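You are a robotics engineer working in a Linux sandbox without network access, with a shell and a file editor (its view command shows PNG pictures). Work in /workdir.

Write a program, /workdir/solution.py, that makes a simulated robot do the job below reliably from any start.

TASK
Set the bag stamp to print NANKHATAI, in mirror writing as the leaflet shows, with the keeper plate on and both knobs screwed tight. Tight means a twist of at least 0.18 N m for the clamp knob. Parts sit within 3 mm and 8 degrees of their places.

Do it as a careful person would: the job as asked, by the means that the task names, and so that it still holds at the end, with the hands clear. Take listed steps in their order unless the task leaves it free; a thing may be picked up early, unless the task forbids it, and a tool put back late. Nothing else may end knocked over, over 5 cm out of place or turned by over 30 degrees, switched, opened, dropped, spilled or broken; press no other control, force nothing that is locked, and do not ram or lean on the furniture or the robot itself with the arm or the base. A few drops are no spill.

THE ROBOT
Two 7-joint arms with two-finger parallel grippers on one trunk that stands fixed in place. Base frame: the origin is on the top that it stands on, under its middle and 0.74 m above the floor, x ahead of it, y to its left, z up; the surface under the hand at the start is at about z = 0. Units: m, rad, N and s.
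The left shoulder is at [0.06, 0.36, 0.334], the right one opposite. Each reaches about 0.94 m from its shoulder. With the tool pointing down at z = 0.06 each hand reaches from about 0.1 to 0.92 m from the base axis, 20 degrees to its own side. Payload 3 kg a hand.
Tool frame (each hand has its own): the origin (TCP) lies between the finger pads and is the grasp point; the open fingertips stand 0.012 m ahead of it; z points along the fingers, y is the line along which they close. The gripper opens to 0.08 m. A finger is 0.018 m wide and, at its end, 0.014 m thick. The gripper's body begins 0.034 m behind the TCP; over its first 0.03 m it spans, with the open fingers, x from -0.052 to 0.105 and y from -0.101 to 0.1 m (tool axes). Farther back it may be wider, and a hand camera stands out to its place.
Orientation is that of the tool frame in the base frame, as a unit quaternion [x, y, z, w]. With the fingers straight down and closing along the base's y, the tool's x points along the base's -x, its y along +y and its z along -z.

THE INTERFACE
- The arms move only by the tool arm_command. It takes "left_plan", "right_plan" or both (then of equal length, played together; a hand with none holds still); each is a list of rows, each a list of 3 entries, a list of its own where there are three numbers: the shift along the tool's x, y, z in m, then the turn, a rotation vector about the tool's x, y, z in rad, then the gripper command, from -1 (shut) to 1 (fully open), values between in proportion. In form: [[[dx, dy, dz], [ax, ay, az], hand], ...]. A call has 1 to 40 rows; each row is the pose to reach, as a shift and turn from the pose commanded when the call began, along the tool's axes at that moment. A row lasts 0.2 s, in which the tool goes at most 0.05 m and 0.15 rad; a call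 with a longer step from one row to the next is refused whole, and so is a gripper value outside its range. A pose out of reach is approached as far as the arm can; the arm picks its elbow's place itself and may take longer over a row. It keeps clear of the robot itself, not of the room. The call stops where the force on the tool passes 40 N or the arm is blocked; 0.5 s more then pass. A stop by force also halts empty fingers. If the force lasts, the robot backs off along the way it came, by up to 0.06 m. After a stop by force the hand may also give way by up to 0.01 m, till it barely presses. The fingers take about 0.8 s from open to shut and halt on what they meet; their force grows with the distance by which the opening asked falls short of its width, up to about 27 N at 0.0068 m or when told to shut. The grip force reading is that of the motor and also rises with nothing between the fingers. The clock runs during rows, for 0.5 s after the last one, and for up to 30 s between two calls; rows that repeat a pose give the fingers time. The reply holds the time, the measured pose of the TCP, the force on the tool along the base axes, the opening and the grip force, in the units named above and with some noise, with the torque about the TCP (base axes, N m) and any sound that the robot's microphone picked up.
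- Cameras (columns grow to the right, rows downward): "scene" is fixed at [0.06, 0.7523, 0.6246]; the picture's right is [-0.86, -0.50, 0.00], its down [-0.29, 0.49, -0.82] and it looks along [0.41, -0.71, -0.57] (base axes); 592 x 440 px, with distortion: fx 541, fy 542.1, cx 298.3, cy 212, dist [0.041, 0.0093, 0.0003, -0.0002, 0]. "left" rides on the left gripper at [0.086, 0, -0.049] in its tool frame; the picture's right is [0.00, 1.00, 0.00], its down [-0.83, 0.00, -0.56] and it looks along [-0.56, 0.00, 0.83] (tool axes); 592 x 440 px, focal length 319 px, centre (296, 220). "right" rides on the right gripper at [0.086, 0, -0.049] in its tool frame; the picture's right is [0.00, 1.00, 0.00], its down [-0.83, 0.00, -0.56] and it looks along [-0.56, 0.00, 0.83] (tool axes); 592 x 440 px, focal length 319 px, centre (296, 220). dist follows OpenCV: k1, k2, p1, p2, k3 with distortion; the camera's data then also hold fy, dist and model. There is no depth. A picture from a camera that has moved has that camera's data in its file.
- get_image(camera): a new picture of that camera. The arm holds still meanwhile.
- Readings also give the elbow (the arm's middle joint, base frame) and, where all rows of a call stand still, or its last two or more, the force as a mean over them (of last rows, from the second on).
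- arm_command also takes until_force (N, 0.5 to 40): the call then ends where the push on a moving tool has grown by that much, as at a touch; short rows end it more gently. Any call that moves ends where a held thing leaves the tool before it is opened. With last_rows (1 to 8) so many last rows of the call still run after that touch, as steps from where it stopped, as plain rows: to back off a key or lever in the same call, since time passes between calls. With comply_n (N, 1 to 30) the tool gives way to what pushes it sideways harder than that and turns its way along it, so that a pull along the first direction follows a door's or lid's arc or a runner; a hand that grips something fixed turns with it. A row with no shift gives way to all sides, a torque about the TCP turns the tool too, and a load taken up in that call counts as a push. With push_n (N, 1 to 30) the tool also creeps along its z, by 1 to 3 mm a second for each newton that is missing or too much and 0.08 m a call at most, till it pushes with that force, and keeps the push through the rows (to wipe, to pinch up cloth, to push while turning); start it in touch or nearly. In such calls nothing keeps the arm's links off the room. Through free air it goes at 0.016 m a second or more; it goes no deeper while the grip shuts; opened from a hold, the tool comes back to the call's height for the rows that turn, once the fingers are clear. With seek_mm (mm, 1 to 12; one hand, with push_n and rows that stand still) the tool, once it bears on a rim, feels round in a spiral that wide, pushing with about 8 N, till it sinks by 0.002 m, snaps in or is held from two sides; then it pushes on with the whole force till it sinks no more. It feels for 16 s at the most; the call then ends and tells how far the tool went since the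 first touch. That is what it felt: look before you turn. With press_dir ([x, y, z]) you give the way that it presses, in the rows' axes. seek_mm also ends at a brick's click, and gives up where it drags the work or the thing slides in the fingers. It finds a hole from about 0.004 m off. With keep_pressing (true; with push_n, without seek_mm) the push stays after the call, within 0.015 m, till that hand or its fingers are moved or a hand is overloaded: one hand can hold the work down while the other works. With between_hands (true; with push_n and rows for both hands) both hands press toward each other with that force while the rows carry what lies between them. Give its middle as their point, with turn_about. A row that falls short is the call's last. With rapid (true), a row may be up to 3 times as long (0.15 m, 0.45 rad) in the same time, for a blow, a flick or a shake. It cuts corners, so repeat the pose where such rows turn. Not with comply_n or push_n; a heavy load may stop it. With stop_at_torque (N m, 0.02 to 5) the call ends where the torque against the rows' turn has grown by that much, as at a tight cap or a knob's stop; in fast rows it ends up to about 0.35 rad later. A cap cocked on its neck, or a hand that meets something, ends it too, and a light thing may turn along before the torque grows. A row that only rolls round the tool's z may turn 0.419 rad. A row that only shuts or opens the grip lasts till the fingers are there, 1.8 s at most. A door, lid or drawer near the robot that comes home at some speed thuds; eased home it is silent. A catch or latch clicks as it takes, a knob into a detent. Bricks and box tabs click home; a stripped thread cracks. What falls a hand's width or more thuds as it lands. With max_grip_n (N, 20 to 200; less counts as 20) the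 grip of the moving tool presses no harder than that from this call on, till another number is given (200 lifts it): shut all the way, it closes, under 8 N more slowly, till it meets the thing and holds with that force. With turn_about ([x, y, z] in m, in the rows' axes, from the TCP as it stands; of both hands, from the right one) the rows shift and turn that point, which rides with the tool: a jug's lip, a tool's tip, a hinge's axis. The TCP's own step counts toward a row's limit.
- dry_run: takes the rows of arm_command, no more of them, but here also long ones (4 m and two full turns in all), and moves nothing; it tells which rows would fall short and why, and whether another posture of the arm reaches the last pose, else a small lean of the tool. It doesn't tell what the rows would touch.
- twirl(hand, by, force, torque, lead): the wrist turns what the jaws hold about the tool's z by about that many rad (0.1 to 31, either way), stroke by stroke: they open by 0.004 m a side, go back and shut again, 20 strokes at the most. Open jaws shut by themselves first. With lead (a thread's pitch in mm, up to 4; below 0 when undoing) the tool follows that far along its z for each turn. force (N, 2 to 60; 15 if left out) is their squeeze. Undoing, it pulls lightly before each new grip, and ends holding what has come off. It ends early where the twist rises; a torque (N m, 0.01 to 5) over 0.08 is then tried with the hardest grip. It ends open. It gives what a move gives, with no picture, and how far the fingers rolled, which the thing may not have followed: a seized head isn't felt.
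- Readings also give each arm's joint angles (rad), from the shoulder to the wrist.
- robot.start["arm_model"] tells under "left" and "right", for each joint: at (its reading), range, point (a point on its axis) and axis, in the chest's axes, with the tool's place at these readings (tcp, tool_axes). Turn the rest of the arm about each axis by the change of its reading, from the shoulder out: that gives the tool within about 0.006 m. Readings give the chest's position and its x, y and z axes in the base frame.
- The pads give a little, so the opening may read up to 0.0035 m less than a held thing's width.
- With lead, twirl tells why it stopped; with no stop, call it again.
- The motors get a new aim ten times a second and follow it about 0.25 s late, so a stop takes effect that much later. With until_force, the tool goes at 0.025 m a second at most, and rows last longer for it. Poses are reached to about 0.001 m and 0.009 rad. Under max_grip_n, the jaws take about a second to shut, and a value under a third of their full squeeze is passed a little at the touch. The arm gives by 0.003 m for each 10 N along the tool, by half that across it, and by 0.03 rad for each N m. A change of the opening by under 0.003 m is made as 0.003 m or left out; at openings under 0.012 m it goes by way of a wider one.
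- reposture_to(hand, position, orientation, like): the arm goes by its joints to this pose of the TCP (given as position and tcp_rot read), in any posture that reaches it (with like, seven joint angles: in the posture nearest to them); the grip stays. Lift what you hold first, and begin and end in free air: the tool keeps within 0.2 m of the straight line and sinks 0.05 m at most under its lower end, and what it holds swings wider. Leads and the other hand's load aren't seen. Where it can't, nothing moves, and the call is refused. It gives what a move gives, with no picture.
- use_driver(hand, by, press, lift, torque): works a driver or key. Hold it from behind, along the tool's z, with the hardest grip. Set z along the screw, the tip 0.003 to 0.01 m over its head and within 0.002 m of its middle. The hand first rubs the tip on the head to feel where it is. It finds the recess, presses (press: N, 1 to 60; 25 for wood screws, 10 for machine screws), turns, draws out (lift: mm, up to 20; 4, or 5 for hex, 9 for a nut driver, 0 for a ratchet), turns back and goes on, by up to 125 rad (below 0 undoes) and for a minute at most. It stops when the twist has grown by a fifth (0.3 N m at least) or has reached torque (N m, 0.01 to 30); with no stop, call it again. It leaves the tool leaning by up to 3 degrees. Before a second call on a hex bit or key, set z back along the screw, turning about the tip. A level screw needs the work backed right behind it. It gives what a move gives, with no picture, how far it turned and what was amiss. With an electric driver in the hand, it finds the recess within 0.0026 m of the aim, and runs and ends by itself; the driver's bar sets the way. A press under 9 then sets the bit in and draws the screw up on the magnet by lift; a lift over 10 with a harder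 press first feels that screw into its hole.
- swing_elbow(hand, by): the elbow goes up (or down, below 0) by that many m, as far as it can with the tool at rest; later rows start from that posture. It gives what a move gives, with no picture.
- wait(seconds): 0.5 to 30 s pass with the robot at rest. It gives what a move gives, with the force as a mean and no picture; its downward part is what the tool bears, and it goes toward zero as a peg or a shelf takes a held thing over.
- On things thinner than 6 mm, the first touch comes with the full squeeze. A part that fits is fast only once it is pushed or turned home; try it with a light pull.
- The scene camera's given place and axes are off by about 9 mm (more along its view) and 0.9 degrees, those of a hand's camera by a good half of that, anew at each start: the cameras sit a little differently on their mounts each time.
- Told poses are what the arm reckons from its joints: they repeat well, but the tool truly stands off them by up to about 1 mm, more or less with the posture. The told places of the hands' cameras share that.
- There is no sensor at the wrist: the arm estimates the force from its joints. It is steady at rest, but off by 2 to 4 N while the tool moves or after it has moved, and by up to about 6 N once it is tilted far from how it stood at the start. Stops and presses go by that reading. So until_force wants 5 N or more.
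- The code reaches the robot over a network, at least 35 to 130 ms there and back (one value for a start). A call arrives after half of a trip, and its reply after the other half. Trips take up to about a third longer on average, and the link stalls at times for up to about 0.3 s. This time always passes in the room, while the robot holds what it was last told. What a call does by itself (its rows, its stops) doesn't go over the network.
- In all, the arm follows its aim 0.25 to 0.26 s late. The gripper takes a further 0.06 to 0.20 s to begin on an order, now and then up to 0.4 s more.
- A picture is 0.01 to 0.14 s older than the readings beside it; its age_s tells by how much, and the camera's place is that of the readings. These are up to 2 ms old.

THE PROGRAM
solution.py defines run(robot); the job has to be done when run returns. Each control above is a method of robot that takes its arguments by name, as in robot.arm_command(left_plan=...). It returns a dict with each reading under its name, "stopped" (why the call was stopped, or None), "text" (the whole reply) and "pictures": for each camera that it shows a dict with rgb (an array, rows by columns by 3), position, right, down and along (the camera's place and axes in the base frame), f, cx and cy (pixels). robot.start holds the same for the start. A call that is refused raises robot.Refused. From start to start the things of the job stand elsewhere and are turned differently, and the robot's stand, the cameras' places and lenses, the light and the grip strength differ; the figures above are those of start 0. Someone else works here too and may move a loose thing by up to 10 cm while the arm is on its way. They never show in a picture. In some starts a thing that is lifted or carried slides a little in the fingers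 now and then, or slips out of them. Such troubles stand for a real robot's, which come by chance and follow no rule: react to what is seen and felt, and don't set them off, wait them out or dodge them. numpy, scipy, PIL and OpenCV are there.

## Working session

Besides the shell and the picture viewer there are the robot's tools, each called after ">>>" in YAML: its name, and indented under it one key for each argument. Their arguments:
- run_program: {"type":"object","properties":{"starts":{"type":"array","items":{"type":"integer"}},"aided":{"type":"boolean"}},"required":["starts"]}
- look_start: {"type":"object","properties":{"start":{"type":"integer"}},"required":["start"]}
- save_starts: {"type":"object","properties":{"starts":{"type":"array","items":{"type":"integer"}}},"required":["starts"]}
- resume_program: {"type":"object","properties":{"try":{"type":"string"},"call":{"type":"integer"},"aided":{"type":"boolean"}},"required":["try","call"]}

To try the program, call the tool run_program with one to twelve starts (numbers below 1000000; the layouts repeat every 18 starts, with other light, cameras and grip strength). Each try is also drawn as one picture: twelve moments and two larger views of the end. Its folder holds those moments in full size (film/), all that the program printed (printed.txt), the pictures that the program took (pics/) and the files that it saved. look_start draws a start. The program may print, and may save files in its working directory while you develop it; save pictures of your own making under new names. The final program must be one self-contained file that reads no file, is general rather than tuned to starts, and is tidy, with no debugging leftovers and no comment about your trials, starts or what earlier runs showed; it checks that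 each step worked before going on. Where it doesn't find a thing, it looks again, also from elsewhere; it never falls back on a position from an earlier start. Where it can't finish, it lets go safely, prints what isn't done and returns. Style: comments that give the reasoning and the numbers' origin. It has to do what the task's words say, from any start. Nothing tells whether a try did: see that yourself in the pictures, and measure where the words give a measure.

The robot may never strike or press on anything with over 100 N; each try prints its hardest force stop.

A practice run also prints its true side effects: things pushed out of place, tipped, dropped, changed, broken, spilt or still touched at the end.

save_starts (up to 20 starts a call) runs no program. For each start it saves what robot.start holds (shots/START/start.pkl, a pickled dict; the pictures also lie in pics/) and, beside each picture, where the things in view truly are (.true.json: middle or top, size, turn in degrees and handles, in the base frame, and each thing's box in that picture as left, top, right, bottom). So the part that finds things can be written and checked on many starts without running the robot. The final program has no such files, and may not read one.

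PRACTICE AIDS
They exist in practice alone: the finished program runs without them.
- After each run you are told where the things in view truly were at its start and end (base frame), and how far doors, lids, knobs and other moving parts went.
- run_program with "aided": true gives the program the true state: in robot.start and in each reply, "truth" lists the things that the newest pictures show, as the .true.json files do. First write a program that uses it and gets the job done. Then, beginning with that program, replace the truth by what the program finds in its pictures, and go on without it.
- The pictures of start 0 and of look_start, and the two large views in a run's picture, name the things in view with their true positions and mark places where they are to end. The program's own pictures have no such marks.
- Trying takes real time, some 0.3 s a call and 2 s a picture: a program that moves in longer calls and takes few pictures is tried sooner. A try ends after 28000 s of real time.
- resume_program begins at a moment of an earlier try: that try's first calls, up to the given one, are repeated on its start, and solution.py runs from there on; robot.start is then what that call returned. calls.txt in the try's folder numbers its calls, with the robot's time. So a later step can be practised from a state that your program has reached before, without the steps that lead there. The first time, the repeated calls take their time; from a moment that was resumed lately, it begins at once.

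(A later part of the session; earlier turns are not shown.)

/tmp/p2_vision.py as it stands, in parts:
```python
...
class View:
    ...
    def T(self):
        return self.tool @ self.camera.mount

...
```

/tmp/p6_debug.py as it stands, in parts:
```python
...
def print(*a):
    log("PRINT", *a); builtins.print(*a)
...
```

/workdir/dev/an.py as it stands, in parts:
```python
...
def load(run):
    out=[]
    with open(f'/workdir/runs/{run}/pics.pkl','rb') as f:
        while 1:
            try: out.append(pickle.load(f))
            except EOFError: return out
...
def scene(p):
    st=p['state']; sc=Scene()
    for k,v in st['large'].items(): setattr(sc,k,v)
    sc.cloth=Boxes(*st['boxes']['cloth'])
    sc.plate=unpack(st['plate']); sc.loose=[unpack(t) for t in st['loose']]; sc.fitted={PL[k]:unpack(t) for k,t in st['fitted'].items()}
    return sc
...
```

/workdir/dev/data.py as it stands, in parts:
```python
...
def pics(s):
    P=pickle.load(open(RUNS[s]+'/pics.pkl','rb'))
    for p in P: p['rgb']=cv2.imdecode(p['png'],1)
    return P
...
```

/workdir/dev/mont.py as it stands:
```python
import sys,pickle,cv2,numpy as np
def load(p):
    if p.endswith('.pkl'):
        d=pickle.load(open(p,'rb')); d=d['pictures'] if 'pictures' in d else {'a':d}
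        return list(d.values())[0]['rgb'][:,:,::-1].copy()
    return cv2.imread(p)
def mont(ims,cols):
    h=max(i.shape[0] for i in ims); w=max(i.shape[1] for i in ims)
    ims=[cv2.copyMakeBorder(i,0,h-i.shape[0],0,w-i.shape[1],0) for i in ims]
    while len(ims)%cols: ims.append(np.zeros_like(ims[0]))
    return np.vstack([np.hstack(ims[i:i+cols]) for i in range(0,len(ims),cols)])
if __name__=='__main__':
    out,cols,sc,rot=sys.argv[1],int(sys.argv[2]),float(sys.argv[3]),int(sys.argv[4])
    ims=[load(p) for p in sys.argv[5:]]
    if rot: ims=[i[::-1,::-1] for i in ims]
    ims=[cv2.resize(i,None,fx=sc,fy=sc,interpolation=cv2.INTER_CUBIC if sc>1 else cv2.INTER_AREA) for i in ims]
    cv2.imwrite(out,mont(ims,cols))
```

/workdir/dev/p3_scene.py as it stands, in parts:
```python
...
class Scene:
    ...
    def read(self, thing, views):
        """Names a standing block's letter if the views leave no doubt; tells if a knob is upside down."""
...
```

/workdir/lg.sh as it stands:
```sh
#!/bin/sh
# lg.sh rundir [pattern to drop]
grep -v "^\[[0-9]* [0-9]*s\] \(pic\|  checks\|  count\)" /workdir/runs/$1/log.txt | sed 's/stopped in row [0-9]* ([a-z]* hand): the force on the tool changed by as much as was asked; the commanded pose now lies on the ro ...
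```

View /workdir/runs/030_start90/film.png

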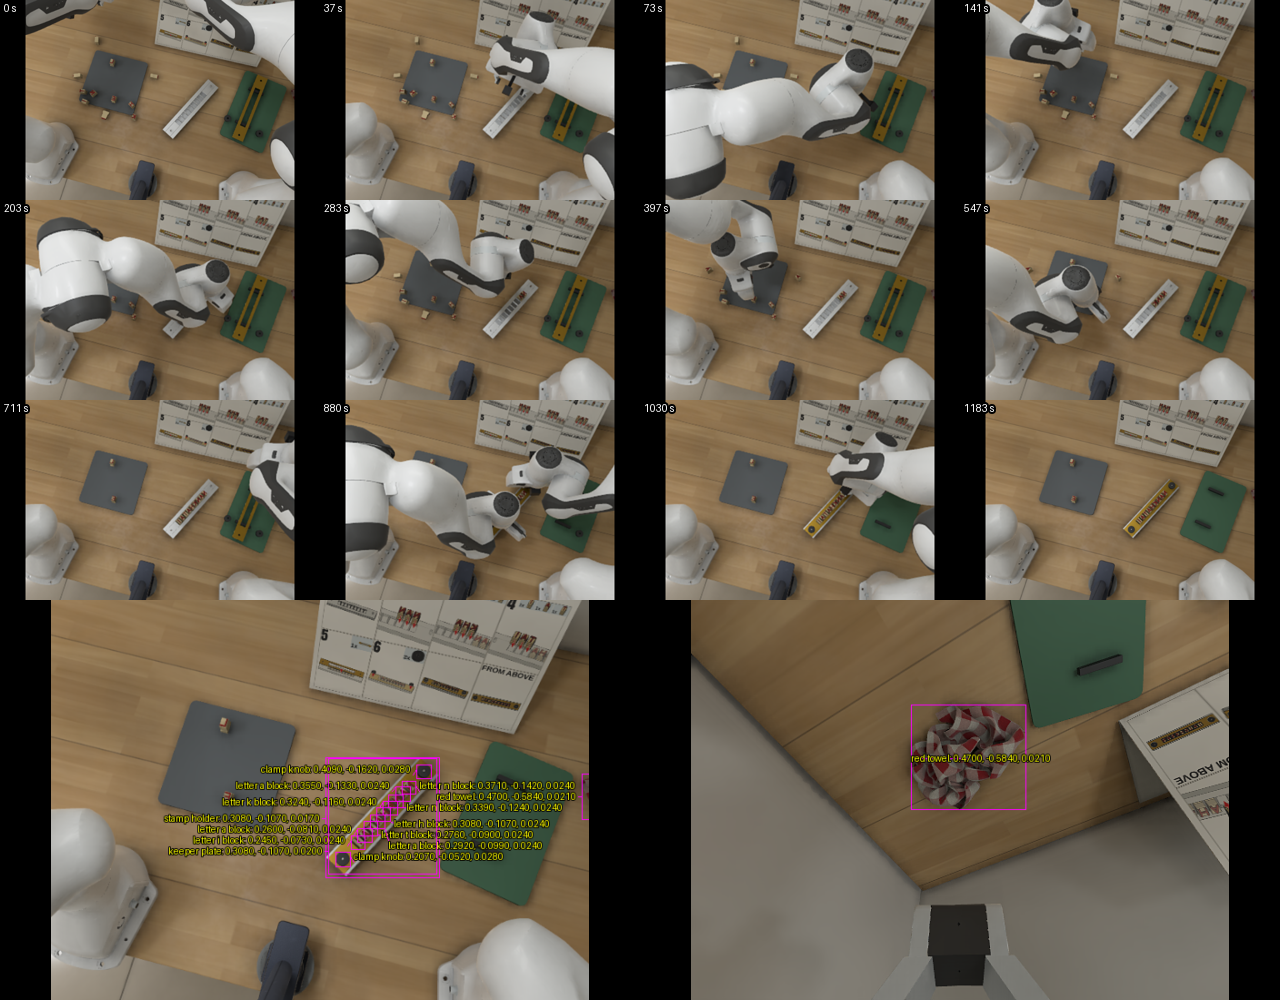

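```bash
cd /workdir; ls runs/030_start90 runs/030_start90/film; cat dev/t45.py; ./lg.sh 030_start92 | tail -75
```

```text
runs/030_start90:
calls.txt
film
film.png
log.txt
pics
pics.pkl
printed.txt
solution.py

runs/030_start90/film:
00_0s.png
01_37s.png
02_73s.png
03_141s.png
04_203s.png
05_283s.png
06_397s.png
07_547s.png
08_711s.png
09_880s.png
10_1030s.png
11_1183s.png
import pickle,sys,numpy as np
for run in sys.argv[1:]:
    print(run); last={}
    with open(f'/workdir/runs/{run}/pics.pkl','rb') as f:
        i=0
        while True:
            try: p=pickle.load(f)
            except EOFError: break
            tr=p['truth'] or []; h=[t for t in tr if 'holder' in t['name']]
            if h:
                h=h[0]
                for t in tr:
                    if 'knob' in t['name'] and t['centre'][2]>.025:
                        a=np.radians(h['yaw']); d=np.array(t['centre'][:2])-h['centre'][:2]; x=d@[np.cos(a),np.sin(a)]
                        if abs(abs(x)-.115)<.004:
                            k=x>0; v=(round((t['yaw']-h['yaw'])%360,1),round(t['centre'][2]*1e3,1))
                            if k not in last or abs(v[0]-last[k][0])>.6: print('  pic',i,'call',p['state']['call'],p['label'],'stud',k,v,'holder',h['yaw'])
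                            last[k]=v
            i+=1
[428 629s] lower None above 0.4 [-0.2 -0.5 -0.2]
[432 636s] stroke 2.62 None
[436 643s] stroke 2.62 None
[440 650s] stroke 2.62 None
[444 657s] stroke 2.62 None
[448 664s] stroke 2.62 None
[452 671s] stroke 2.62 None
[456 678s] stroke 2.62 None
[460 685s] stroke 2.62 None
[464 692s] stroke 2.62 None
[466 696s] STOPPED arm_command stopped in row 8 (right hand): the torque grew by the amount asked; the commanded pose is now the measured one
[468 698s] stroke 2.03 stopped in row 8 (right hand): the torque grew by the amount
[472 705s] stroke 2.62 None
[476 712s] stroke 2.62 None
[480 719s] stroke 2.62 None
[482 721s] STOPPED arm_command stopped in row 5 (right hand): the torque grew by the amount asked; the commanded pose is now the measured one
[484 724s] stroke 0.95 stopped in row 5 (right hand): the torque grew by the amount
[488 732s] stroke 2.62 None
[490 734s] STOPPED arm_command stopped in row 6 (right hand): the torque grew by the amount asked; the commanded pose is now the measured one
[492 737s] stroke 1.28 stopped in row 6 (right hand): the torque grew by the amount
[496 744s] stroke 2.62 None
[499 746s] knob [(0.31, 22, np.float64(21.7)), (0.29, 20, np.float64(23.4)), (0.37, 26, np.float64(25.6)), (0.31, 22, np.float64(26.3)), (0.34, 24, np.float64(28.2))] [114.85   0.01  25.55]
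[500 747s] clock 03:00:33 cpu 63 rss 258
[504 755s] SHORT (np.float64(0.0037322500055826757), np.float64(0.003448566940366818)) [ 0.16  0.18  0.82  2.77 -0.53  0.27  1.14] ['time: 753.5', 'left_grip_width: 0.0', 'left_gripper_force: 27.9', '
[506 758s] PRINT knob 1 is stuck short of the plate
[513 770s] find holder 0.9 [ 0.6  -3.22 -0.27] -0.9669773878354985
[519 778s] knob [(0.9, 54, np.float64(23.5)), (0.87, 52, np.float64(24.8)), (0.87, 52, np.float64(25.6)), (0.87, 52, np.float64(26.3)), (0.92, 55, np.float64(27.1))] [114.91   0.41  27.27]
[521 783s] steady right [-73.84   1.06  53.85] 44.999999999999986
[527 794s] holder 0.86 528 [-0.34  0.7   0.23] -0.12935484359994354
[530 799s] lower TOUCH above 7.2 [1.2 0.1 2.2]
[531 801s] pressing [ 1.  -2.5 14.7] [-0.56 -0.29 -0.28]
[539 812s] holder 0.79 320 [-1.01 -0.03 -0.09] 0.0909646814198609
[539 812s] knob [(0.96, 66, np.float64(22.4)), (0.96, 66, np.float64(22.7)), (0.94, 65, np.float64(23.0)), (0.94, 65, np.float64(23.3)), (0.29, 20, np.float64(27.6))] [114.86   0.16  22.4 ]
[542 817s] lower None above 0.1 [-0.6  0.4  0.4]
[544 820s] STOPPED arm_command stopped in row 2 (left hand): the torque grew by the amount asked; the commanded pose is now the measured one
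[546 821s] stroke 0.1 stopped in row 2 (left hand): the torque grew by the amount 
[550 828s] stroke 2.62 None
[553 830s] knob [(0.86, 59, np.float64(21.2)), (0.86, 59, np.float64(21.5)), (0.23, 16, np.float64(24.8)), (0.22, 15, np.float64(26.6)), (0.32, 22, np.float64(28.6))] [113.47   0.29  21.28]
[559 843s] SHORT (np.float64(0.003475925281400262), np.float64(0.006221757701601171)) [ 0.29  0.86  1.13  2.22 -1.19  1.64 -0.07] ['time: 841.9', 'left_grip_width: 0.0348', 'left_gripper_force: 0.0', 
[561 848s] knob 1 is on
[561 848s] take knob [ 0.42 -0.23  0.01] right c1.0 w25/35 tilt 0 roll -0 at [ 0.  0. 16.] low 12.0
[569 858s] lower None above -0.2 [-0.1 -0.7  1.1]
[576 866s] held knob 0.97 56 [-0.01 -0.04  0.05] [-0.12  0.04 -0.01]
[576 866s] holder 0.8 229 [-0.65  1.29  0.13] -0.47593888414010277
[579 872s] lower TOUCH above 0.7 [ 0.2 -0.4  1. ]
[583 875s] holder 0.81 215 [ 0.45 -0.31 -0.05] -0.0075092269834464475
[585 879s] steady right [68.91  0.   53.68] -25.000000000000007
[591 895s] holder 0.85 569 [-0.91  0.28 -0.21] 0.2877653508179224
[594 900s] lower TOUCH above 7.3 [-0.9 -0.1  1.1]
[595 902s] pressing [-1.6 -0.1 11.9] [ 1.22 -0.98 -0.57]
[600 909s] clock 03:03:31 cpu 83 rss 258
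[601 909s] holder 0.67 258 [ 1.04 -0.28  0.42] -0.23694604672613515
[601 909s] knob [(0.29, 20, np.float64(21.5)), (0.94, 65, np.float64(27.4)), (0.94, 65, np.float64(27.8)), (0.94, 65, np.float64(28.1)), (0.96, 66, np.float64(28.4))] [-115.78    0.16   28.14]
[604 914s] lower None above 0.2 [-1.8 -0.3 -0.2]
[608 921s] stroke 2.62 None
[612 927s] stroke 2.62 None
[616 936s] stroke 2.62 None
[620 944s] stroke 2.61 None
[624 952s] stroke 2.62 None
[628 959s] stroke 2.63 None
[632 967s] stroke 2.62 None
[636 974s] stroke 2.62 None
[640 981s] stroke 2.62 None
[644 987s] stroke 2.62 None
[648 995s] stroke 2.62 None
[652 1002s] stroke 2.63 None
[656 1010s] stroke 2.62 None
[660 1016s] stroke 2.62 None
[662 1019s] STOPPED arm_command stopped in row 7 (left hand): the torque grew by the amount asked; the commanded pose is now the measured one
[664 1022s] stroke 1.58 stopped in row 7 (left hand): the torque grew by the amount 
[668 1028s] stroke 2.6 None
[671 1031s] knob [(0.88, 61, np.float64(21.7)), (0.91, 63, np.float64(21.9)), (0.22, 15, np.float64(25.2)), (0.22, 15, np.float64(25.6)), (0.2, 14, np.float64(29.6))] [-115.85    0.88   21.69]
[676 1038s] SHORT (np.float64(0.00428212863878921), np.float64(0.00272074602949234)) [-0.22  0.52  0.9   2.4  -0.06  0.64 -2.07] ['time: 1036.8', 'left_grip_width: 0.0348', 'left_gripper_force: 0.1', 
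[678 1043s] knob 2 is on
[678 1043s] PRINT The stamp is set to print NANKHATAI.
```

```bash
cd /workdir; cat dev/an.py | head -30; grep " pic " runs/030_start91/log.txt | head -30; grep " pic " runs/030_start91/log.txt | tail -14
```

```text
# analysis helpers: load a run's picture stream, rebuild scenes, draw overlays
import sys,time,pickle,glob; sys.path.insert(0,'/workdir/dev')
from mont import mont
for f in ('p1_motion','p2_vision','p3_scene','p4_plan','p5_task'): exec(compile(open(f'/workdir/dev/{f}.py').read(),f,'exec'))
np.set_printoptions(precision=2,suppress=True,linewidth=190)
def log(*a): print(*a)
SH={**BLOCKS,'blank':BLANK,'knob':KNOB,'plate':PLATE}; PL={p.name:p for p in places()}
def load(run):
    out=[]
    with open(f'/workdir/runs/{run}/pics.pkl','rb') as f:
        while 1:
            try: out.append(pickle.load(f))
            except EOFError: return out
def unpack(t): return t and Thing(SH[t[0]],*t[1:])
def scene(p):
    st=p['state']; sc=Scene()
    for k,v in st['large'].items(): setattr(sc,k,v)
    sc.cloth=Boxes(*st['boxes']['cloth'])
    sc.plate=unpack(st['plate']); sc.loose=[unpack(t) for t in st['loose']]; sc.fitted={PL[k]:unpack(t) for k,t in st['fitted'].items()}
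    return sc
def cams(P):
    out={}
    for k,(m,w) in P[-1]['state']['cams'].items(): out[k]=Camera(); out[k].mount,out[k].wood=m,w
    return out
def view(p,C):
    p=dict(p); p['rgb']=cv2.imdecode(p['png'],1); v=View(p,C[p['arm']],fingers(p['width'])); v.p=p; return v
def draw(v,items,sc=1,crop=None,size=220):
    im=v.p['rgb'].copy(); o=np.zeros(2)
    if crop is not None:
        o=np.clip(np.rint(v.project(np.array(crop))-size/2),0,np.maximum(v.size-size,0)).astype(int); im=im[o[1]:o[1]+size,o[0]:o[0]+size]
[6 16s] pic 0 look left
[9 19s] pic 1 look left
[14 27s] pic 2 look right
[18 32s] pic 3 look right
[21 35s] pic 4 look right
[24 40s] pic 5 look right
[27 43s] pic 6 look right
[30 46s] pic 7 look right
[33 49s] pic 8 look right
[36 54s] pic 9 look right
[39 57s] pic 10 look right
[44 66s] pic 11 look left
[47 70s] pic 12 look left
[50 74s] pic 13 look left
[53 80s] pic 14 look left
[56 83s] pic 15 look left
[59 86s] pic 16 look left
[62 105s] pic 17 look left
[65 111s] pic 18 look left
[68 123s] pic 19 look left
[72 130s] pic 20 look left
[75 137s] pic 21 look left
[78 144s] pic 22 look left
[82 153s] pic 23 look right
[85 158s] pic 24 look right
[88 164s] pic 25 look right
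[92 171s] pic 26 look right
[99 183s] pic 27 take left
[108 194s] pic 28 insert left
[115 204s] pic 29 release left
[352 531s] pic 63 insert right
[359 540s] pic 64 release right
[364 544s] pic 65 take right
[373 555s] pic 66 insert right
[380 565s] pic 67 release right
[388 579s] pic 68 steady right
[398 593s] pic 69 screw left
[468 711s] pic 70 screw left
[481 733s] pic 71 take left
[491 747s] pic 72 insert left
[498 756s] pic 73 release left
[507 773s] pic 74 steady right
[517 787s] pic 75 screw left
[587 910s] pic 76 screw left
```

```bash
cd /workdir; export OMP_NUM_THREADS=1; python3 - <<'E'
import pickle,cv2,numpy as np
P=[]
with open('runs/030_start91/pics.pkl','rb') as f:
    while 1:
        try: P.append(pickle.load(f))
        except EOFError: break
ims=[cv2.imdecode(P[i]['png'],1)[...,::-1] for i in (2,8,10,16,67,74)]
im=np.vstack([np.hstack(ims[k:k+2]) for k in (0,2,4)])
cv2.imwrite('v/a.png',im)
E
```

```text
(no output)
```

View /workdir/v/a.png

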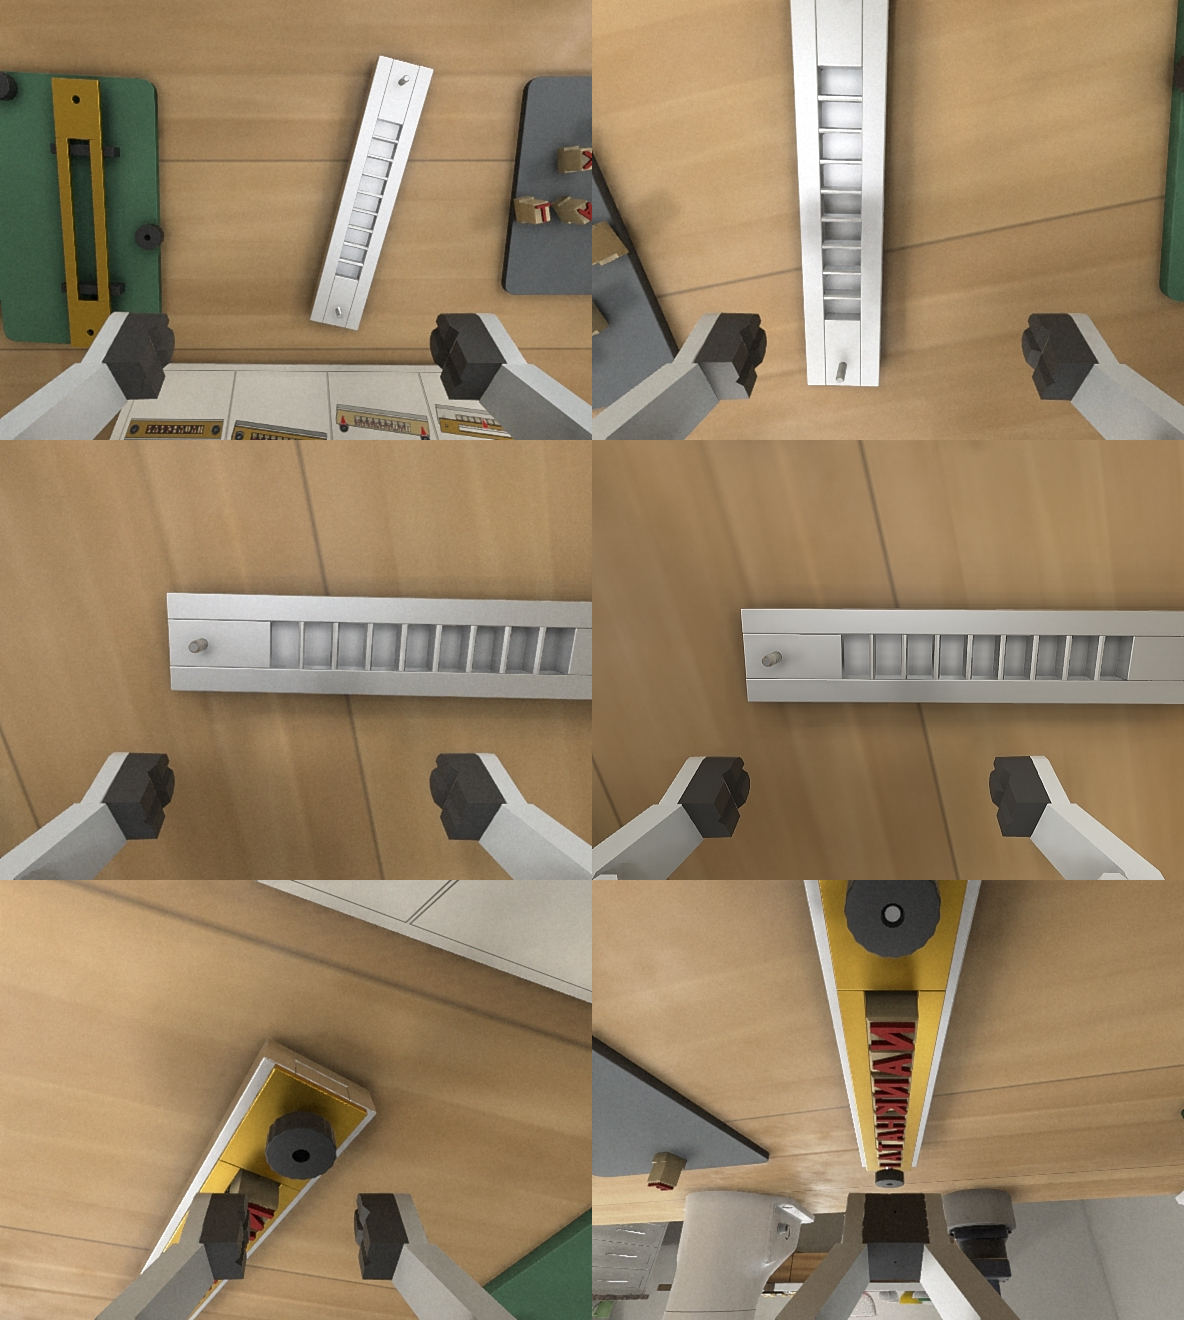

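```bash
cd /workdir; ./lg.sh 030_start90 | grep -n -B8 -A8 "STOPPED.*force\|isn't where" | cut -c1-220; echo ------; ./lg.sh 030_start94 | grep -v stroke | sed -n '/letter 6/,/letter 7 (T) is on/p' | cut -c1-200
```

```text
185-[589 916s] stroke 2.62 None
186-[592 918s] knob [(0.93, 65, np.float64(22.6)), (0.96, 67, np.float64(22.8)), (0.96, 67, np.float64(23.1)), (0.34, 24, np.float64(25.9)), (0.33, 23, np.float64(28.4))] [114.99  -0.38  22.7 ]
187-[597 928s] SHORT (np.float64(0.00473719973603062), np.float64(0.004473327509926653)) [ 1.11  0.29  0.06  2.49 -0.04  0.36  0.71] ['time: 926.3', 'left_grip_width: 0.0', 'left_gripper_force: 18.0', 'ri
188-[599 932s] knob 1 is on
189-[599 932s] take knob [ 0.27 -0.37  0.01] right c2.0 w25/35 tilt -0 roll 0 at [ 0.  0. 16.] low 12.0
190-[600 933s] clock 03:03:56 cpu 74 rss 259
191-[605 940s]   new  knob@[ 356. -384.   14.] t0?  
192-[605 940s]   gone ['knob@[ 275. -372.   14.] t0 ']
193:[605 940s] PRINT the knob isn't where it was
194-[612 952s] find holder 0.85 [ 0.51 -0.45 -0.15] -0.21331047485570334
195-[618 965s]   new  knob@[ 356. -385.   14.] t0  
196-[618 965s] take knob [ 0.36 -0.38  0.01] right c1.8 w25/35 tilt -0 roll 0 at [ 0.  0. 16.] low 12.0
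197-[626 977s] lower None above 0.1 [ 0.3 -0.8  1.1]
198-[632 985s] held knob 1.0 60 [-1.04 -0.34  0.76] [ 0.09 -1.66  0.  ]
199-[632 985s] holder 0.78 256 [-0.24 -0.12 -0.03] -0.008709405181890586
200-[635 991s] lower TOUCH above 4.8 [-1.6 -0.4  1.1]
201-[637 1009s] SHORT (np.float64(0.006126173356998636), np.float64(0.008942496402145323)) [ 0.88  0.21  0.11  2.85 -0.62  0.08 -1.56] ['time: 1007.7', 'left_grip_width: 0.0', 'left_gripper_force: 18.8', 
------
[342 512s] letter 6 (A) is on
[342 512s] take block [0.33 0.16 0.01] left c11.8 w24/34 tilt -21 roll 0 at [-12.   0.   6.] low 4.6
[353 530s] lower None above -0.3 [-0.9 -1.   1.9]
[357 534s] held block 0.87 48 [ 0.17  0.02 -1.38] [-0.05 -0.32  0.02]
[357 534s] put down block [0.36 0.16 0.02] tilt -20.677131525514497
[361 538s] held block 0.91 51 [0.17 0.2  0.36] [-0.13  0.05  0.01]
[363 543s] lower TOUCH above 2.2 [-1.6  0.   3.4]
[367 546s] take block [0.37 0.15 0.01] left c4.6 w19/29 tilt -30 roll -0 at [-10.   0.  26.] low 2.1
[376 558s] lower None above 0.3 [ 0.7 -1.7  0.5]
[380 562s] held block 0.83 19 [-0.07  0.1  -0.1 ] [ 0.01 -0.   -0.01]
[380 562s] put down block [0.49 0.3  0.03] tilt 58.001300823669844
[387 575s] held block 0.87 20 [-0.04  0.01 -0.05] [-0.05  0.    0.04]
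[389 580s] lower None above 1.0 [-1.6  3.2  4. ]
[393 583s] PRINT nothing can be taken for letter 7 (T)
[400 593s] find holder 0.86 [-0.99  0.05 -0.  ] 0.10786894519608056
[400 593s] clock 02:57:43 cpu 66 rss 258
[406 606s]   new  block E@[266. 286.  21.] t0  
[406 606s]   new  block I@[314. 243.  21.] t0  
[406 606s]   new  block T@[322. 397.  21.] t0  
[412 617s]   new  block L@[405. 336.  21.] t0  
[418 626s]   new  block A@[486. 291.  13.] t0  
[425 637s]   new  knob@[ 293. -146.   14.] t0  
[432 652s]   new  knob@[ 248. -328.    6.] t0  
[500 777s] clock 02:59:53 cpu 80 rss 258
[515 805s] route 0 True 2
[527 830s] route 0 True 2
[566 900s] route 0 True 2
[600 960s] clock 03:02:08 cpu 94 rss 258
[604 964s] take block T [0.32 0.4  0.02] left c2.4 w19/29 tilt 3 roll 0 at [-4.  0. 26.] low 21.5
[612 976s] lower None above 0.7 [-0.8 -0.3 -0.1]
[614 979s] REFUSED reposture_to it found no way there; nothing moved
[621 988s] held block T 0.96 72 [-0.1   0.26 -0.17] [-0.24 -0.04  0.2 ]
[621 988s] holder 0.9 259 [ 0.37 -0.15 -0.18] -0.08898749397124435
[624 993s] lower TOUCH above 9.9 [-1.8  0.1  2.9]
[626 1012s] SHORT (np.float64(0.008117881497040956), np.float64(0.013713000030340703)) [ 0.56  0.33  0.19  2.66 -0.07  0.18  1.16] ['time: 1010.9', 'left_grip_width: 0.0184', 'left_gripper_force: 24.8
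[626 1012s] seek [ 0.25  0.03 -0.77]
[629 1017s] SHORT (np.float64(0.004010072005277226), np.float64(0.014273388680631795)) [0.51 0.2  0.25 2.69 0.   0.27 1.13] ['time: 1015.3', 'left_grip_width: 0.0264', 'left_gripper_force: 0.1', 'righ
[631 1018s] holder 0.88 232 [-1.74  0.1  -0.01] -0.29245103437640624
[631 1018s] letter 7 (T) is on
```

```bash
cd /workdir; for s in 90 91 92 93 94 95 96 97 98 99 100 101; do echo "== $s"; ./lg.sh 030_start$s | grep "SOUND\|seek\|lost\|STOPPED.*force\|calibration\|drag" | cut -c1-150; done
```

```text
== 90
[40 56s] calibration 1.0 0.5882850461365163
[61 88s] calibration 0.98 1.0880537804700887
[304 491s] seek [ 0.41 -0.41 -0.89]
[328 537s] seek [ 0.3  -0.26 -1.77]
[637 1009s] seek [0.38 0.18 2.27]
== 91
[39 57s] calibration 1.0 0.7601723590243268
[59 86s] calibration 1.0 0.4616705975842377
== 92
[40 57s] calibration 1.0 0.3688798220215589
[60 86s] calibration 0.99 0.5120448854406409
[185 306s] seek [-0.7   0.53 -0.4 ]
== 93
[40 67s] calibration 1.0 0.37334313266551616
[57 90s] calibration 0.98 0.7766139621623154
== 94
[40 63s] calibration 1.0 1.1124702554127475
[61 90s] calibration 0.99 1.0705931520098735
[626 1012s] seek [ 0.25  0.03 -0.77]
== 95
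[40 62s] calibration 1.0 0.7670891061193358
[61 89s] calibration 0.99 0.6013208216729937
[179 292s] SOUND heard: thud
[181 294s] PRINT the block was lost on the way
[181 294s] lost at [433.3 342.  127.6]
== 96
[39 57s] calibration 1.0 0.3466972877196681
[60 88s] calibration 1.0 0.6971075158914908
[351 592s] seek [ 0.17 -0.52 -0.95]
[380 649s] seek [-0.16 -0.18 -1.17]
[428 718s] seek [ 0.4  -0.19 -1.79]
[450 748s] seek [ 0.48 -0.72 -1.07]
== 97
[39 56s] calibration 1.0 0.518489037162277
[60 89s] calibration 0.99 0.6820393174293162
== 98
[40 64s] calibration 1.0 0.6289444269319727
[62 100s] calibration 1.0 1.0101814285396877
[144 247s] seek [-0.15 -0.44 -0.47]
[168 296s] seek [-0.09  0.17 -0.2 ]
[191 326s] seek [ 0.32 -0.15 -0.74]
== 99
[41 63s] calibration 1.0 0.9508826074429062
[62 89s] calibration 1.0 0.8438837070151202
== 100
[39 59s] calibration 1.0 0.808388317104185
[60 89s] calibration 1.0 1.3829887202255697
[431 689s] seek [-0.24 -0.7   0.89]
== 101
[41 57s] calibration 0.99 0.9999639834490884
[61 87s] calibration 0.99 1.0730594764283719
[299 462s] seek [-0.35  0.17 -0.72]
```

```bash
cd /workdir; ./lg.sh 030_start90 | sed -n '198,215p' | cut -c1-260; grep -n -i "force" runs/030_start90/calls.txt | grep -v until_force | head; sed -n 630,642p runs/030_start90/calls.txt | cut -c1-250; grep -v "^\[[0-9]* [0-9]*s\] \(  count\)" runs/030_start94/log.txt | sed -n '/^\[380 /,/^\[440 /p' | cut -c1-260
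```

```text
[632 985s] held knob 1.0 60 [-1.04 -0.34  0.76] [ 0.09 -1.66  0.  ]
[632 985s] holder 0.78 256 [-0.24 -0.12 -0.03] -0.008709405181890586
[635 991s] lower TOUCH above 4.8 [-1.6 -0.4  1.1]
[637 1009s] SHORT (np.float64(0.006126173356998636), np.float64(0.008942496402145323)) [ 0.88  0.21  0.11  2.85 -0.62  0.08 -1.56] ['time: 1007.7', 'left_grip_width: 0.0', 'left_gripper_force: 18.8', 
[637 1009s] seek [0.38 0.18 2.27]
[641 1013s] holder 0.82 254 [ 0.79 -0.81 -0.07] -0.5565826775659866
[643 1017s] steady right [68.91  0.   53.68] -25.000000000000007
[648 1027s] holder 0.77 531 [ 0.    0.32 -0.02] 0.2151259302715052
[651 1032s] lower TOUCH above 7.2 [-2.7  1.2  0.7]
[652 1034s] pressing [-4.5  1.  12.5] [ 0.89 -0.49 -0.25]
[658 1041s] holder 0.85 207 [ 0.84 -1.58  0.04] -0.5490348966537647
[658 1041s] knob [(0.28, 19, np.float64(20.7)), (0.94, 65, np.float64(26.9)), (0.96, 66, np.float64(27.4)), (0.96, 66, np.float64(27.8)), (0.94, 65, np.float64(28.2))] [-115.22    0.05   27.5 ]
[661 1046s] lower None above 0.1 [-1.1 -0.2  1.1]
[665 1053s] stroke 2.63 None
[669 1061s] stroke 2.62 None
[673 1070s] stroke 2.62 None
[677 1079s] stroke 2.62 None
[681 1085s] stroke 2.62 None
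630 984.0 s dry_run
631 985.1 s wait
632 985.1 s get_image
633 986.5 s arm_command
634 988.0 s arm_command
635 990.7 s arm_command
636 1007.7 s arm_command
637 1009.2 s wait
638 1010.6 s arm_command
639 1012.0 s arm_command
640 1013.0 s wait
641 1013.1 s get_image
642 1015.4 s reposture_to
[380 562s] pic 71 put_down left
[380 562s] held block 0.83 19 [-0.07  0.1  -0.1 ] [ 0.01 -0.   -0.01]
[380 562s] put down block [0.49 0.3  0.03] tilt 58.001300823669844
[387 575s] pic 72 put_down left
[387 575s] held block 0.87 20 [-0.04  0.01 -0.05] [-0.05  0.    0.04]
[389 580s] lower None above 1.0 [-1.6  3.2  4. ]
[393 583s] pic 73 release left
[393 583s]   checks [('block', 0.82, 33, 0.15, (1.4)), ('block I', 0.88, 59, 1.0, (1.0)), ('block L', 0.85, 100, 1.09, (1.3))]
[393 583s] PRINT nothing can be taken for letter 7 (T)
[397 588s] pic 74 look left
[400 593s] pic 75 look left
[400 593s] find holder 0.86 [-0.99  0.05 -0.  ] 0.10786894519608056
[400 593s] clock 02:57:43 cpu 66 rss 258
[403 599s] pic 76 look left
[406 606s] pic 77 look left
[406 606s]   checks [('block L', 0.93, 107, 1.05, (1.0))]
[406 606s]   new  block E@[266. 286.  21.] t0  [(758, 1.09, 0.77, 49), (758, 1.09, 0.76, 0, 0.008), (749, 1.1, 0.75, 0, 0.008)]
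[406 606s]   new  block I@[314. 243.  21.] t0  [(908, 0.98, 0.87, 55), (908, 0.98, 0.87, 0, 0.008), (896, 0.98, 0.86, 0, 0.008)]
[406 606s]   new  block T@[322. 397.  21.] t0  [(1173, 0.89, 0.86, 77), (1173, 0.89, 0.9, 0, 0.008), (1173, 0.89, 0.9, 0, 0.008)]
[409 614s] pic 78 look left
[412 617s] pic 79 look left
[412 617s]   checks [('block A', 0.95, 102, 0.91, (0.9)), ('block T', 0.81, 60, 0.82, (0.5))]
[412 617s]   new  block L@[405. 336.  21.] t0  [(1036, 1.07, 0.93, 60), (1036, 1.07, 0.94, 0, 0.008), (1036, 1.07, 0.94, 0, 0.008)]
[415 622s] pic 80 look left
[418 626s] pic 81 look left
[418 626s]   checks [('block L', 0.87, 67, 1.16, (0.2))]
[418 626s]   new  block A@[486. 291.  13.] t0  [(905, 1.06, 0.86, 79), (905, 1.06, 0.87, 0, 0.0), (904, 1.06, 0.87, 0, 0.0)]
[422 633s] pic 82 look right
[425 637s] pic 83 look right
[425 637s]   new  knob@[ 293. -146.   14.] t0  [(884, 0.66, 0.96, 67), (884, 0.66, 0.96, 0, 0.008), (838, 0.66, 0.96, 0, 0.008)]
[428 643s] pic 84 look right
[432 652s] pic 85 look right
[432 652s]   new  knob@[ 248. -328.    6.] t0  [(801, 0.65, 0.91, 65), (801, 0.65, 0.89, 0, 0.0), (115, 0.71, 0.3, 90, 0.0)]
[437 662s] pic 86 look left
[440 668s] pic 87 look left
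```

```bash
cd /workdir; export OMP_NUM_THREADS=1; python3 - <<'E'
exec(open('dev/an.py').read().split("if __name__")[0])
P=load('030_start94')
for i in (73,74):
    sc=scene(P[i]); print(i,[(str(t),(t.middle*1e3).round(0),round(np.degrees(np.arccos(t.T[2,2].clip(-1,1)))),t.sure,t.looks) for t in sc.loose])
E
./lg.sh 030_start94 | grep -v stroke | sed -n '1,/letter 6/p' | cut -c1-170
```

```text
73 [('block I', array([314., 243.,  21.]), 0, np.True_, 0), ('block E', array([266., 285.,  21.]), 0, np.True_, 1), ('block L', array([405., 337.,  21.]), 0, np.True_, 1), ('knob', array([ 293., -147.,   14.]), 0, np.True_, 1), ('knob', array([ 249., -329.,    6.]), 0, np.True_, 1), ('block I', array([320., 396.,  21.]), 0, True, 0), ('block', array([485., 290.,  13.]), 0, False, 0)]
74 [('block I', array([315., 243.,  21.]), 0, False, 0), ('block E', array([266., 285.,  21.]), 0, False, 1), ('block L', array([406., 336.,  21.]), 0, False, 1), ('knob', array([ 293., -147.,   14.]), 0, False, 1), ('knob', array([ 249., -329.,    6.]), 0, False, 1), ('block I', array([320., 396.,  21.]), 0, False, 0), ('block A', array([486., 291.,  13.]), 0, False, 0)]
[0 0s] clock 02:47:48 cpu 11 rss 258
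[40 63s] calibration 1.0 1.1124702554127475
[40 63s] calibrated right 6 True [-2.84 -0.5   7.24] [-0.04 -0.51 -0.46] [309.07  56.57] -158.51920539882755
[61 90s] calibration 0.99 1.0705931520098735
[61 90s] calibrated left 6 True [-3.37  1.4  -9.06] [-0.16  0.31 -0.68] [309.32  56.93] -158.42703217689643
[61 90s]   new  block@[262. 184.   7.] t90?  
[61 90s]   new  block@[326. 368.  21.] t0?  
[61 90s]   new  block@[367. 354.  21.] t0?  
[61 90s]   new  block@[311. 327.  21.] t0?  
[61 90s]   new  block@[227. 345.  21.] t0?  
[61 90s]   new  block@[266. 285.  21.] t0?  
[61 90s]   new  block@[406. 335.  21.] t0?  
[61 90s]   new  block@[334. 159.   7.] t90?  
[61 90s]   new  block@[314. 242.  21.] t0?  
[61 90s]   new  block@[325. 464.  12.] t98?  
[61 90s]   new  block@[386. 462.  13.] t0?  
[61 90s]   new  knob@[ 293. -147.   15.] t6L?  
[61 90s]   new  knob@[ 248. -329.    6.] t0?  
[67 113s]   new  block@[261. 184.  11.] t91L  
[67 113s]   new  block@[334. 158.   7.] t90  
[67 113s]   new  block I@[314. 242.  21.] t0  
[74 128s]   new  block A@[367. 354.  21.] t0  
[74 128s]   new  block E@[266. 286.  21.] t0  
[74 128s]   new  block A@[227. 346.  21.] t0  
[74 128s]   new  block N@[311. 327.  21.] t0  
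[74 128s]   new  block K@[326. 368.  21.] t0  
[74 128s]   new  block@[262. 184.   7.] t90  
[74 128s]   new  block@[325. 458.  12.] t98?  
[81 143s]   new  block L@[406. 336.  21.] t0  
[87 154s]   new  block@[325. 459.  12.] t98  
[87 154s]   new  block@[386. 459.  12.] t98  
[94 169s]   new  knob@[ 293. -146.   14.] t0  
[100 182s] clock 02:51:16 cpu 37 rss 258
[102 183s]   new  knob@[ 249. -329.    6.] t0  
[102 183s] take block N [0.31 0.33 0.02] left c2.6 w19/29 tilt -0 roll 0 at [ 0.  0. 26.] low 22.0
[115 206s] lower None above -0.6 [ 0.1 -0.3  0.9]
[118 210s] REFUSED reposture_to it found no way there; nothing moved
[124 216s] held block N 1.0 62 [-0.1   0.17 -0.7 ] [-0.11  0.04  0.01]
[124 216s] holder 0.89 176 [ 0.07  0.37 -0.05] -0.05236935153584454
[127 222s] lower TOUCH above 1.4 [-0.3  1.1  0.8]
[131 225s] holder 0.9 176 [-0.5   0.04 -0.09] -0.030772248955395983
[131 225s] letter 1 (N) is on
[131 225s] take block A [0.37 0.35 0.02] left c2.2 w19/29 tilt 3 roll 0 at [-4.  0. 26.] low 21.5
[139 236s] lower None above -0.2 [-1.2  0.   2.7]
[145 242s] held block A 1.0 50 [-0.06  0.12 -0.5 ] [-0.11  0.    0.02]
[145 242s] holder 0.85 193 [-0.27 -0.05  0.  ] -0.034888233978128784
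[148 248s] lower TOUCH above 1.3 [0.2 0.9 2.8]
[152 251s] holder 0.86 200 [-0.18  0.11 -0.11] -0.05900700463850933
[152 251s] letter 2 (A) is on
[152 251s] take block [0.39 0.46 0.01] left c5.3 w14/24 tilt -32 roll 0 at [ 0.  8. 24.] low 1.9
[161 263s] lower None above -0.3 [-1.3  1.   2.3]
[165 267s] held block 0.87 26 [-0.03 -0.17  0.36] [ 0.08 -6.76 -0.04]
[165 267s] put down block [0.47 0.48 0.03] tilt 65.7634502721743
[171 275s] held block 0.72 21 [ 0.04 -0.05  0.04] [ 0.  0. -0.]
[173 280s] lower None above 0.2 [-1.  -0.6 -1.5]
[183 291s]   new  block N@[471. 484.  13.] t0  
[183 291s] take block N [0.47 0.48 0.01] left c1.3 w19/29 tilt -0 roll -0 at [-4.  0. 26.] low 14.0
[191 303s] lower None above 0.4 [-0.5  0.8  1.3]
[197 310s] held block N 1.0 60 [ 0.01  0.23 -0.07] [-0.19  0.02  0.02]
[197 310s] holder 0.85 184 [ 0.08 -0.17  0.19] 0.057433281093681086
[200 316s] lower TOUCH above 1.2 [-0.1  0.8  1.4]
[200 316s] clock 02:53:27 cpu 45 rss 258
[204 320s] holder 0.89 225 [-0.68 -0.3  -0.27] -0.04557951630936134
[204 320s] letter 3 (N) is on
[204 320s] take block K [0.33 0.37 0.02] left c2.2 w19/29 tilt -0 roll -0 at [-4.  0. 26.] low 22.0
[212 332s] lower None above 0.5 [ 0.9 -0.1  0. ]
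[219 341s] held block K 0.98 52 [ 0.    0.03 -0.19] [ 0.15  0.01 -0.12]
[219 341s] holder 0.87 198 [-0.09 -0.32  0.18] 0.0127788039979062
[222 346s] lower TOUCH above 1.5 [-0.1  1.3  1.5]
[226 350s] holder 0.89 257 [ 0.07 -0.27  0.03] -0.02726968431375735
[226 350s] letter 4 (K) is on
[226 350s] take block [0.32 0.46 0.01] left c5.6 w14/24 tilt -32 roll -0 at [ 0.  8. 24.] low 1.9
[235 363s] lower None above 0.3 [ 0.6 -0.5  1.1]
[239 367s] held block 0.73 22 [0.09 0.02 0.59] [-0.03 -6.72  0.02]
[239 367s] put down block [0.33 0.4  0.04] tilt 65.72477015288888
[244 375s] held block 0.84 27 [-2.06  0.14  1.36] [-0.03 -0.1   0.01]
[246 380s] lower None above 0.1 [-1.4  1.9  1.5]
[250 384s] take block [0.26 0.19 0.01] left c6.4 w19/29 tilt -30 roll -0 at [-12.   0.  26.] low 4.1
[257 394s] PRINT there is no room to take the block that way
[263 404s] find holder 0.86 [ 0.08 -0.04  0.08] 0.06869996356155067
[263 404s] take block [0.26 0.18 0.01] left c7.3 w19/29 tilt 48 roll 0 at [-12.   0.  24.] low 4.3
[271 415s] lower None above 0.1 [ 1.7  1.5 -0.4]
[275 418s] held block 0.71 15 [-0.12  0.2   0.38] [-0.1  -3.33  0.06]
[275 418s] put down block [ 0.36 -0.04  0.03] tilt -34.67200079447431
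[281 427s] held block 0.71 15 [-0.03  0.02 -0.05] [ 0.03 -0.   -0.03]
[283 432s] lower None above 0.8 [0.  0.2 2.1]
[296 451s]   new  block H@[351. -40.  13.] t0  
[296 451s] take block H [ 0.35 -0.04  0.01] right c1.0 w19/29 tilt -0 roll -0 at [-4.  0. 26.] low 14.0
[300 455s] clock 02:55:33 cpu 54 rss 258
[304 460s] lower None above 0.3 [-0.5 -0.4  1.2]
[310 466s] held block H 1.0 61 [-0.01  0.06 -0.32] [-0.01 -0.02 -0.02]
[310 466s] holder 0.93 187 [0.34 0.05 0.09] -0.07815233414082141
[313 471s] lower None above 1.3 [-1.4 -2.6  1.9]
[317 475s] holder 0.94 280 [-0.09 -0.51  0.25] -0.028851120326270803
[317 475s] letter 5 (H) is on
[317 475s] take block A [0.23 0.34 0.02] right c6.1 w19/29 tilt 27 roll 0 at [-6.  0. 28.] low 21.2
[327 492s] lower None above 0.8 [-0.7 -0.3  1.4]
[329 495s] REFUSED reposture_to it found no way there; nothing moved
[335 502s] held block A 0.9 38 [1.04 0.05 0.98] [-0.01 -0.02 -0.  ]
[335 502s] holder 0.83 151 [ 0.18 -0.15 -0.26] 0.0614915132937804
[338 508s] lower TOUCH above 1.5 [-0.4 -1.5 -0.3]
[342 512s] holder 0.92 184 [ 0.14 -0.46  0.03] -0.002112500493514643
[342 512s] letter 6 (A) is on
```

```bash
cd /workdir; export OMP_NUM_THREADS=1; grep -n "^\[2[45][0-9] " runs/030_start94/log.txt | cut -c1-200; sed -n 30,60p dev/an.py; ls runs | sed 's/_.*//' | uniq -c | tail -12; du -sh runs; df -h /workdir | tail -1
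```

```text
161:[244 375s] pic 49 put_down left
162:[244 375s] held block 0.84 27 [-2.06  0.14  1.36] [-0.03 -0.1   0.01]
163:[246 380s] lower None above 0.1 [-1.4  1.9  1.5]
164:[250 384s] pic 50 release left
165:[250 384s]   checks [('block', 0.79, 22, 0.45, (0.8)), ('block', 0.7, 71, 0.74, (1.5)), ('block I', 0.98, 95, 0.98, (1.0)), ('block E', 0.93, 112, 1.1, (1.4)), ('block A', 0.93, 80, 0.68, (1.3)), 
166:[250 384s]   count 7 2 4 cpu 0.1
167:[250 384s] take block [0.26 0.19 0.01] left c6.4 w19/29 tilt -30 roll -0 at [-12.   0.  26.] low 4.1
168:[257 394s] pic 51 take left
169:[257 394s]   checks [('block', 0.84, 54, 0.29, (2.3)), ('block', 0.82, 72, 0.27, (2.3))]
170:[257 394s]   count 7 2 4 cpu 0.0
171:[257 394s] PRINT there is no room to take the block that way
        o=np.clip(np.rint(v.project(np.array(crop))-size/2),0,np.maximum(v.size-size,0)).astype(int); im=im[o[1]:o[1]+size,o[0]:o[0]+size]
    im=cv2.resize(im,None,fx=sc,fy=sc,interpolation=cv2.INTER_CUBIC if sc>=1 else cv2.INTER_AREA)
    for shape,T,*col in items:
        e=shape.edges; pts=carry(T,e.points); own=((v.eye-pts)/norm(v.eye-pts)[:,None])@T[:3,:3]
        ok=(np.sum(own*e.normal,1)>.12)&(np.sum(own*e.averted,1)<.08)&(v.depth(pts)>.02)
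        for q in v.project(pts[ok]): cv2.circle(im,tuple(np.rint((q-o+.5)*sc-.5).astype(int).tolist()),int(sc>1.5),col[0] if col else (0,255,255),-1)
    return im
def overlay(p,C,sc=1,after=None,**k):
    v=view(p,C); s=scene(after or p); st=p['state']
    items=[(t.shape,t.T,(0,255,255) if t.sure else (255,0,255)) for t in s.loose+[s.plate] if t]
    if s.holder is not None: items+=[(POCKETS,s.holder,(0,255,0))]+[(t.shape,s.holder@t.T,(0,128,255)) for t in s.fitted.values()]
    if st['carried']: items.append((SH[st['carried'][0]],v.tool@(after or p)['state']['held'],(255,255,0)))
    return draw(v,items,sc,**k)
def show(ims,cols,name='a'): cv2.imwrite(f'/workdir/v/{name}.png',mont([np.ascontiguousarray(i[:,:,::-1]) if i.ndim==3 else cv2.cvtColor(i,cv2.COLOR_GRAY2BGR) for i in ims],cols))
class FR: pass
def arms(p,s,sc):
    r=FR(); r.start=pickle.load(open(f'/workdir/shots/{s}/start.pkl','rb')); L,R=Arm(r,'left',sc),Arm(r,'right',sc); L.other,R.other=R,L
    for a,q in zip((L,R),p['state']['q']): a.q=q; a.T=a.aim=a.chain.tool(q)
    return L,R
if __name__=='__main__' and sys.argv[0].endswith('an.py'):
    P=load(sys.argv[1]); C=cams(P); idx=eval('list('+sys.argv[2]+')'); sc=float(sys.argv[4]) if len(sys.argv)>4 else 1; ims=[]
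    for i in idx:
        im=draw(view(P[i],C),[],sc) if 'raw' in sys.argv else overlay(P[i],C,sc,P[min(i+1,len(P)-1)] if 'after' in sys.argv else None)
        cv2.putText(im,f"{i} {P[i]['label']}",(5,18),0,0.6,(0,255,0),2); ims.append(im)
    show(ims,int(sys.argv[3]))
      1 019
      1 020
      1 021
      5 022
      1 023
      1 024
      9 025
      9 026
      1 027
      9 028
      9 029
     12 030
6.0G	runs
/dev/vda        252G  7.8G   74G  10% /
```

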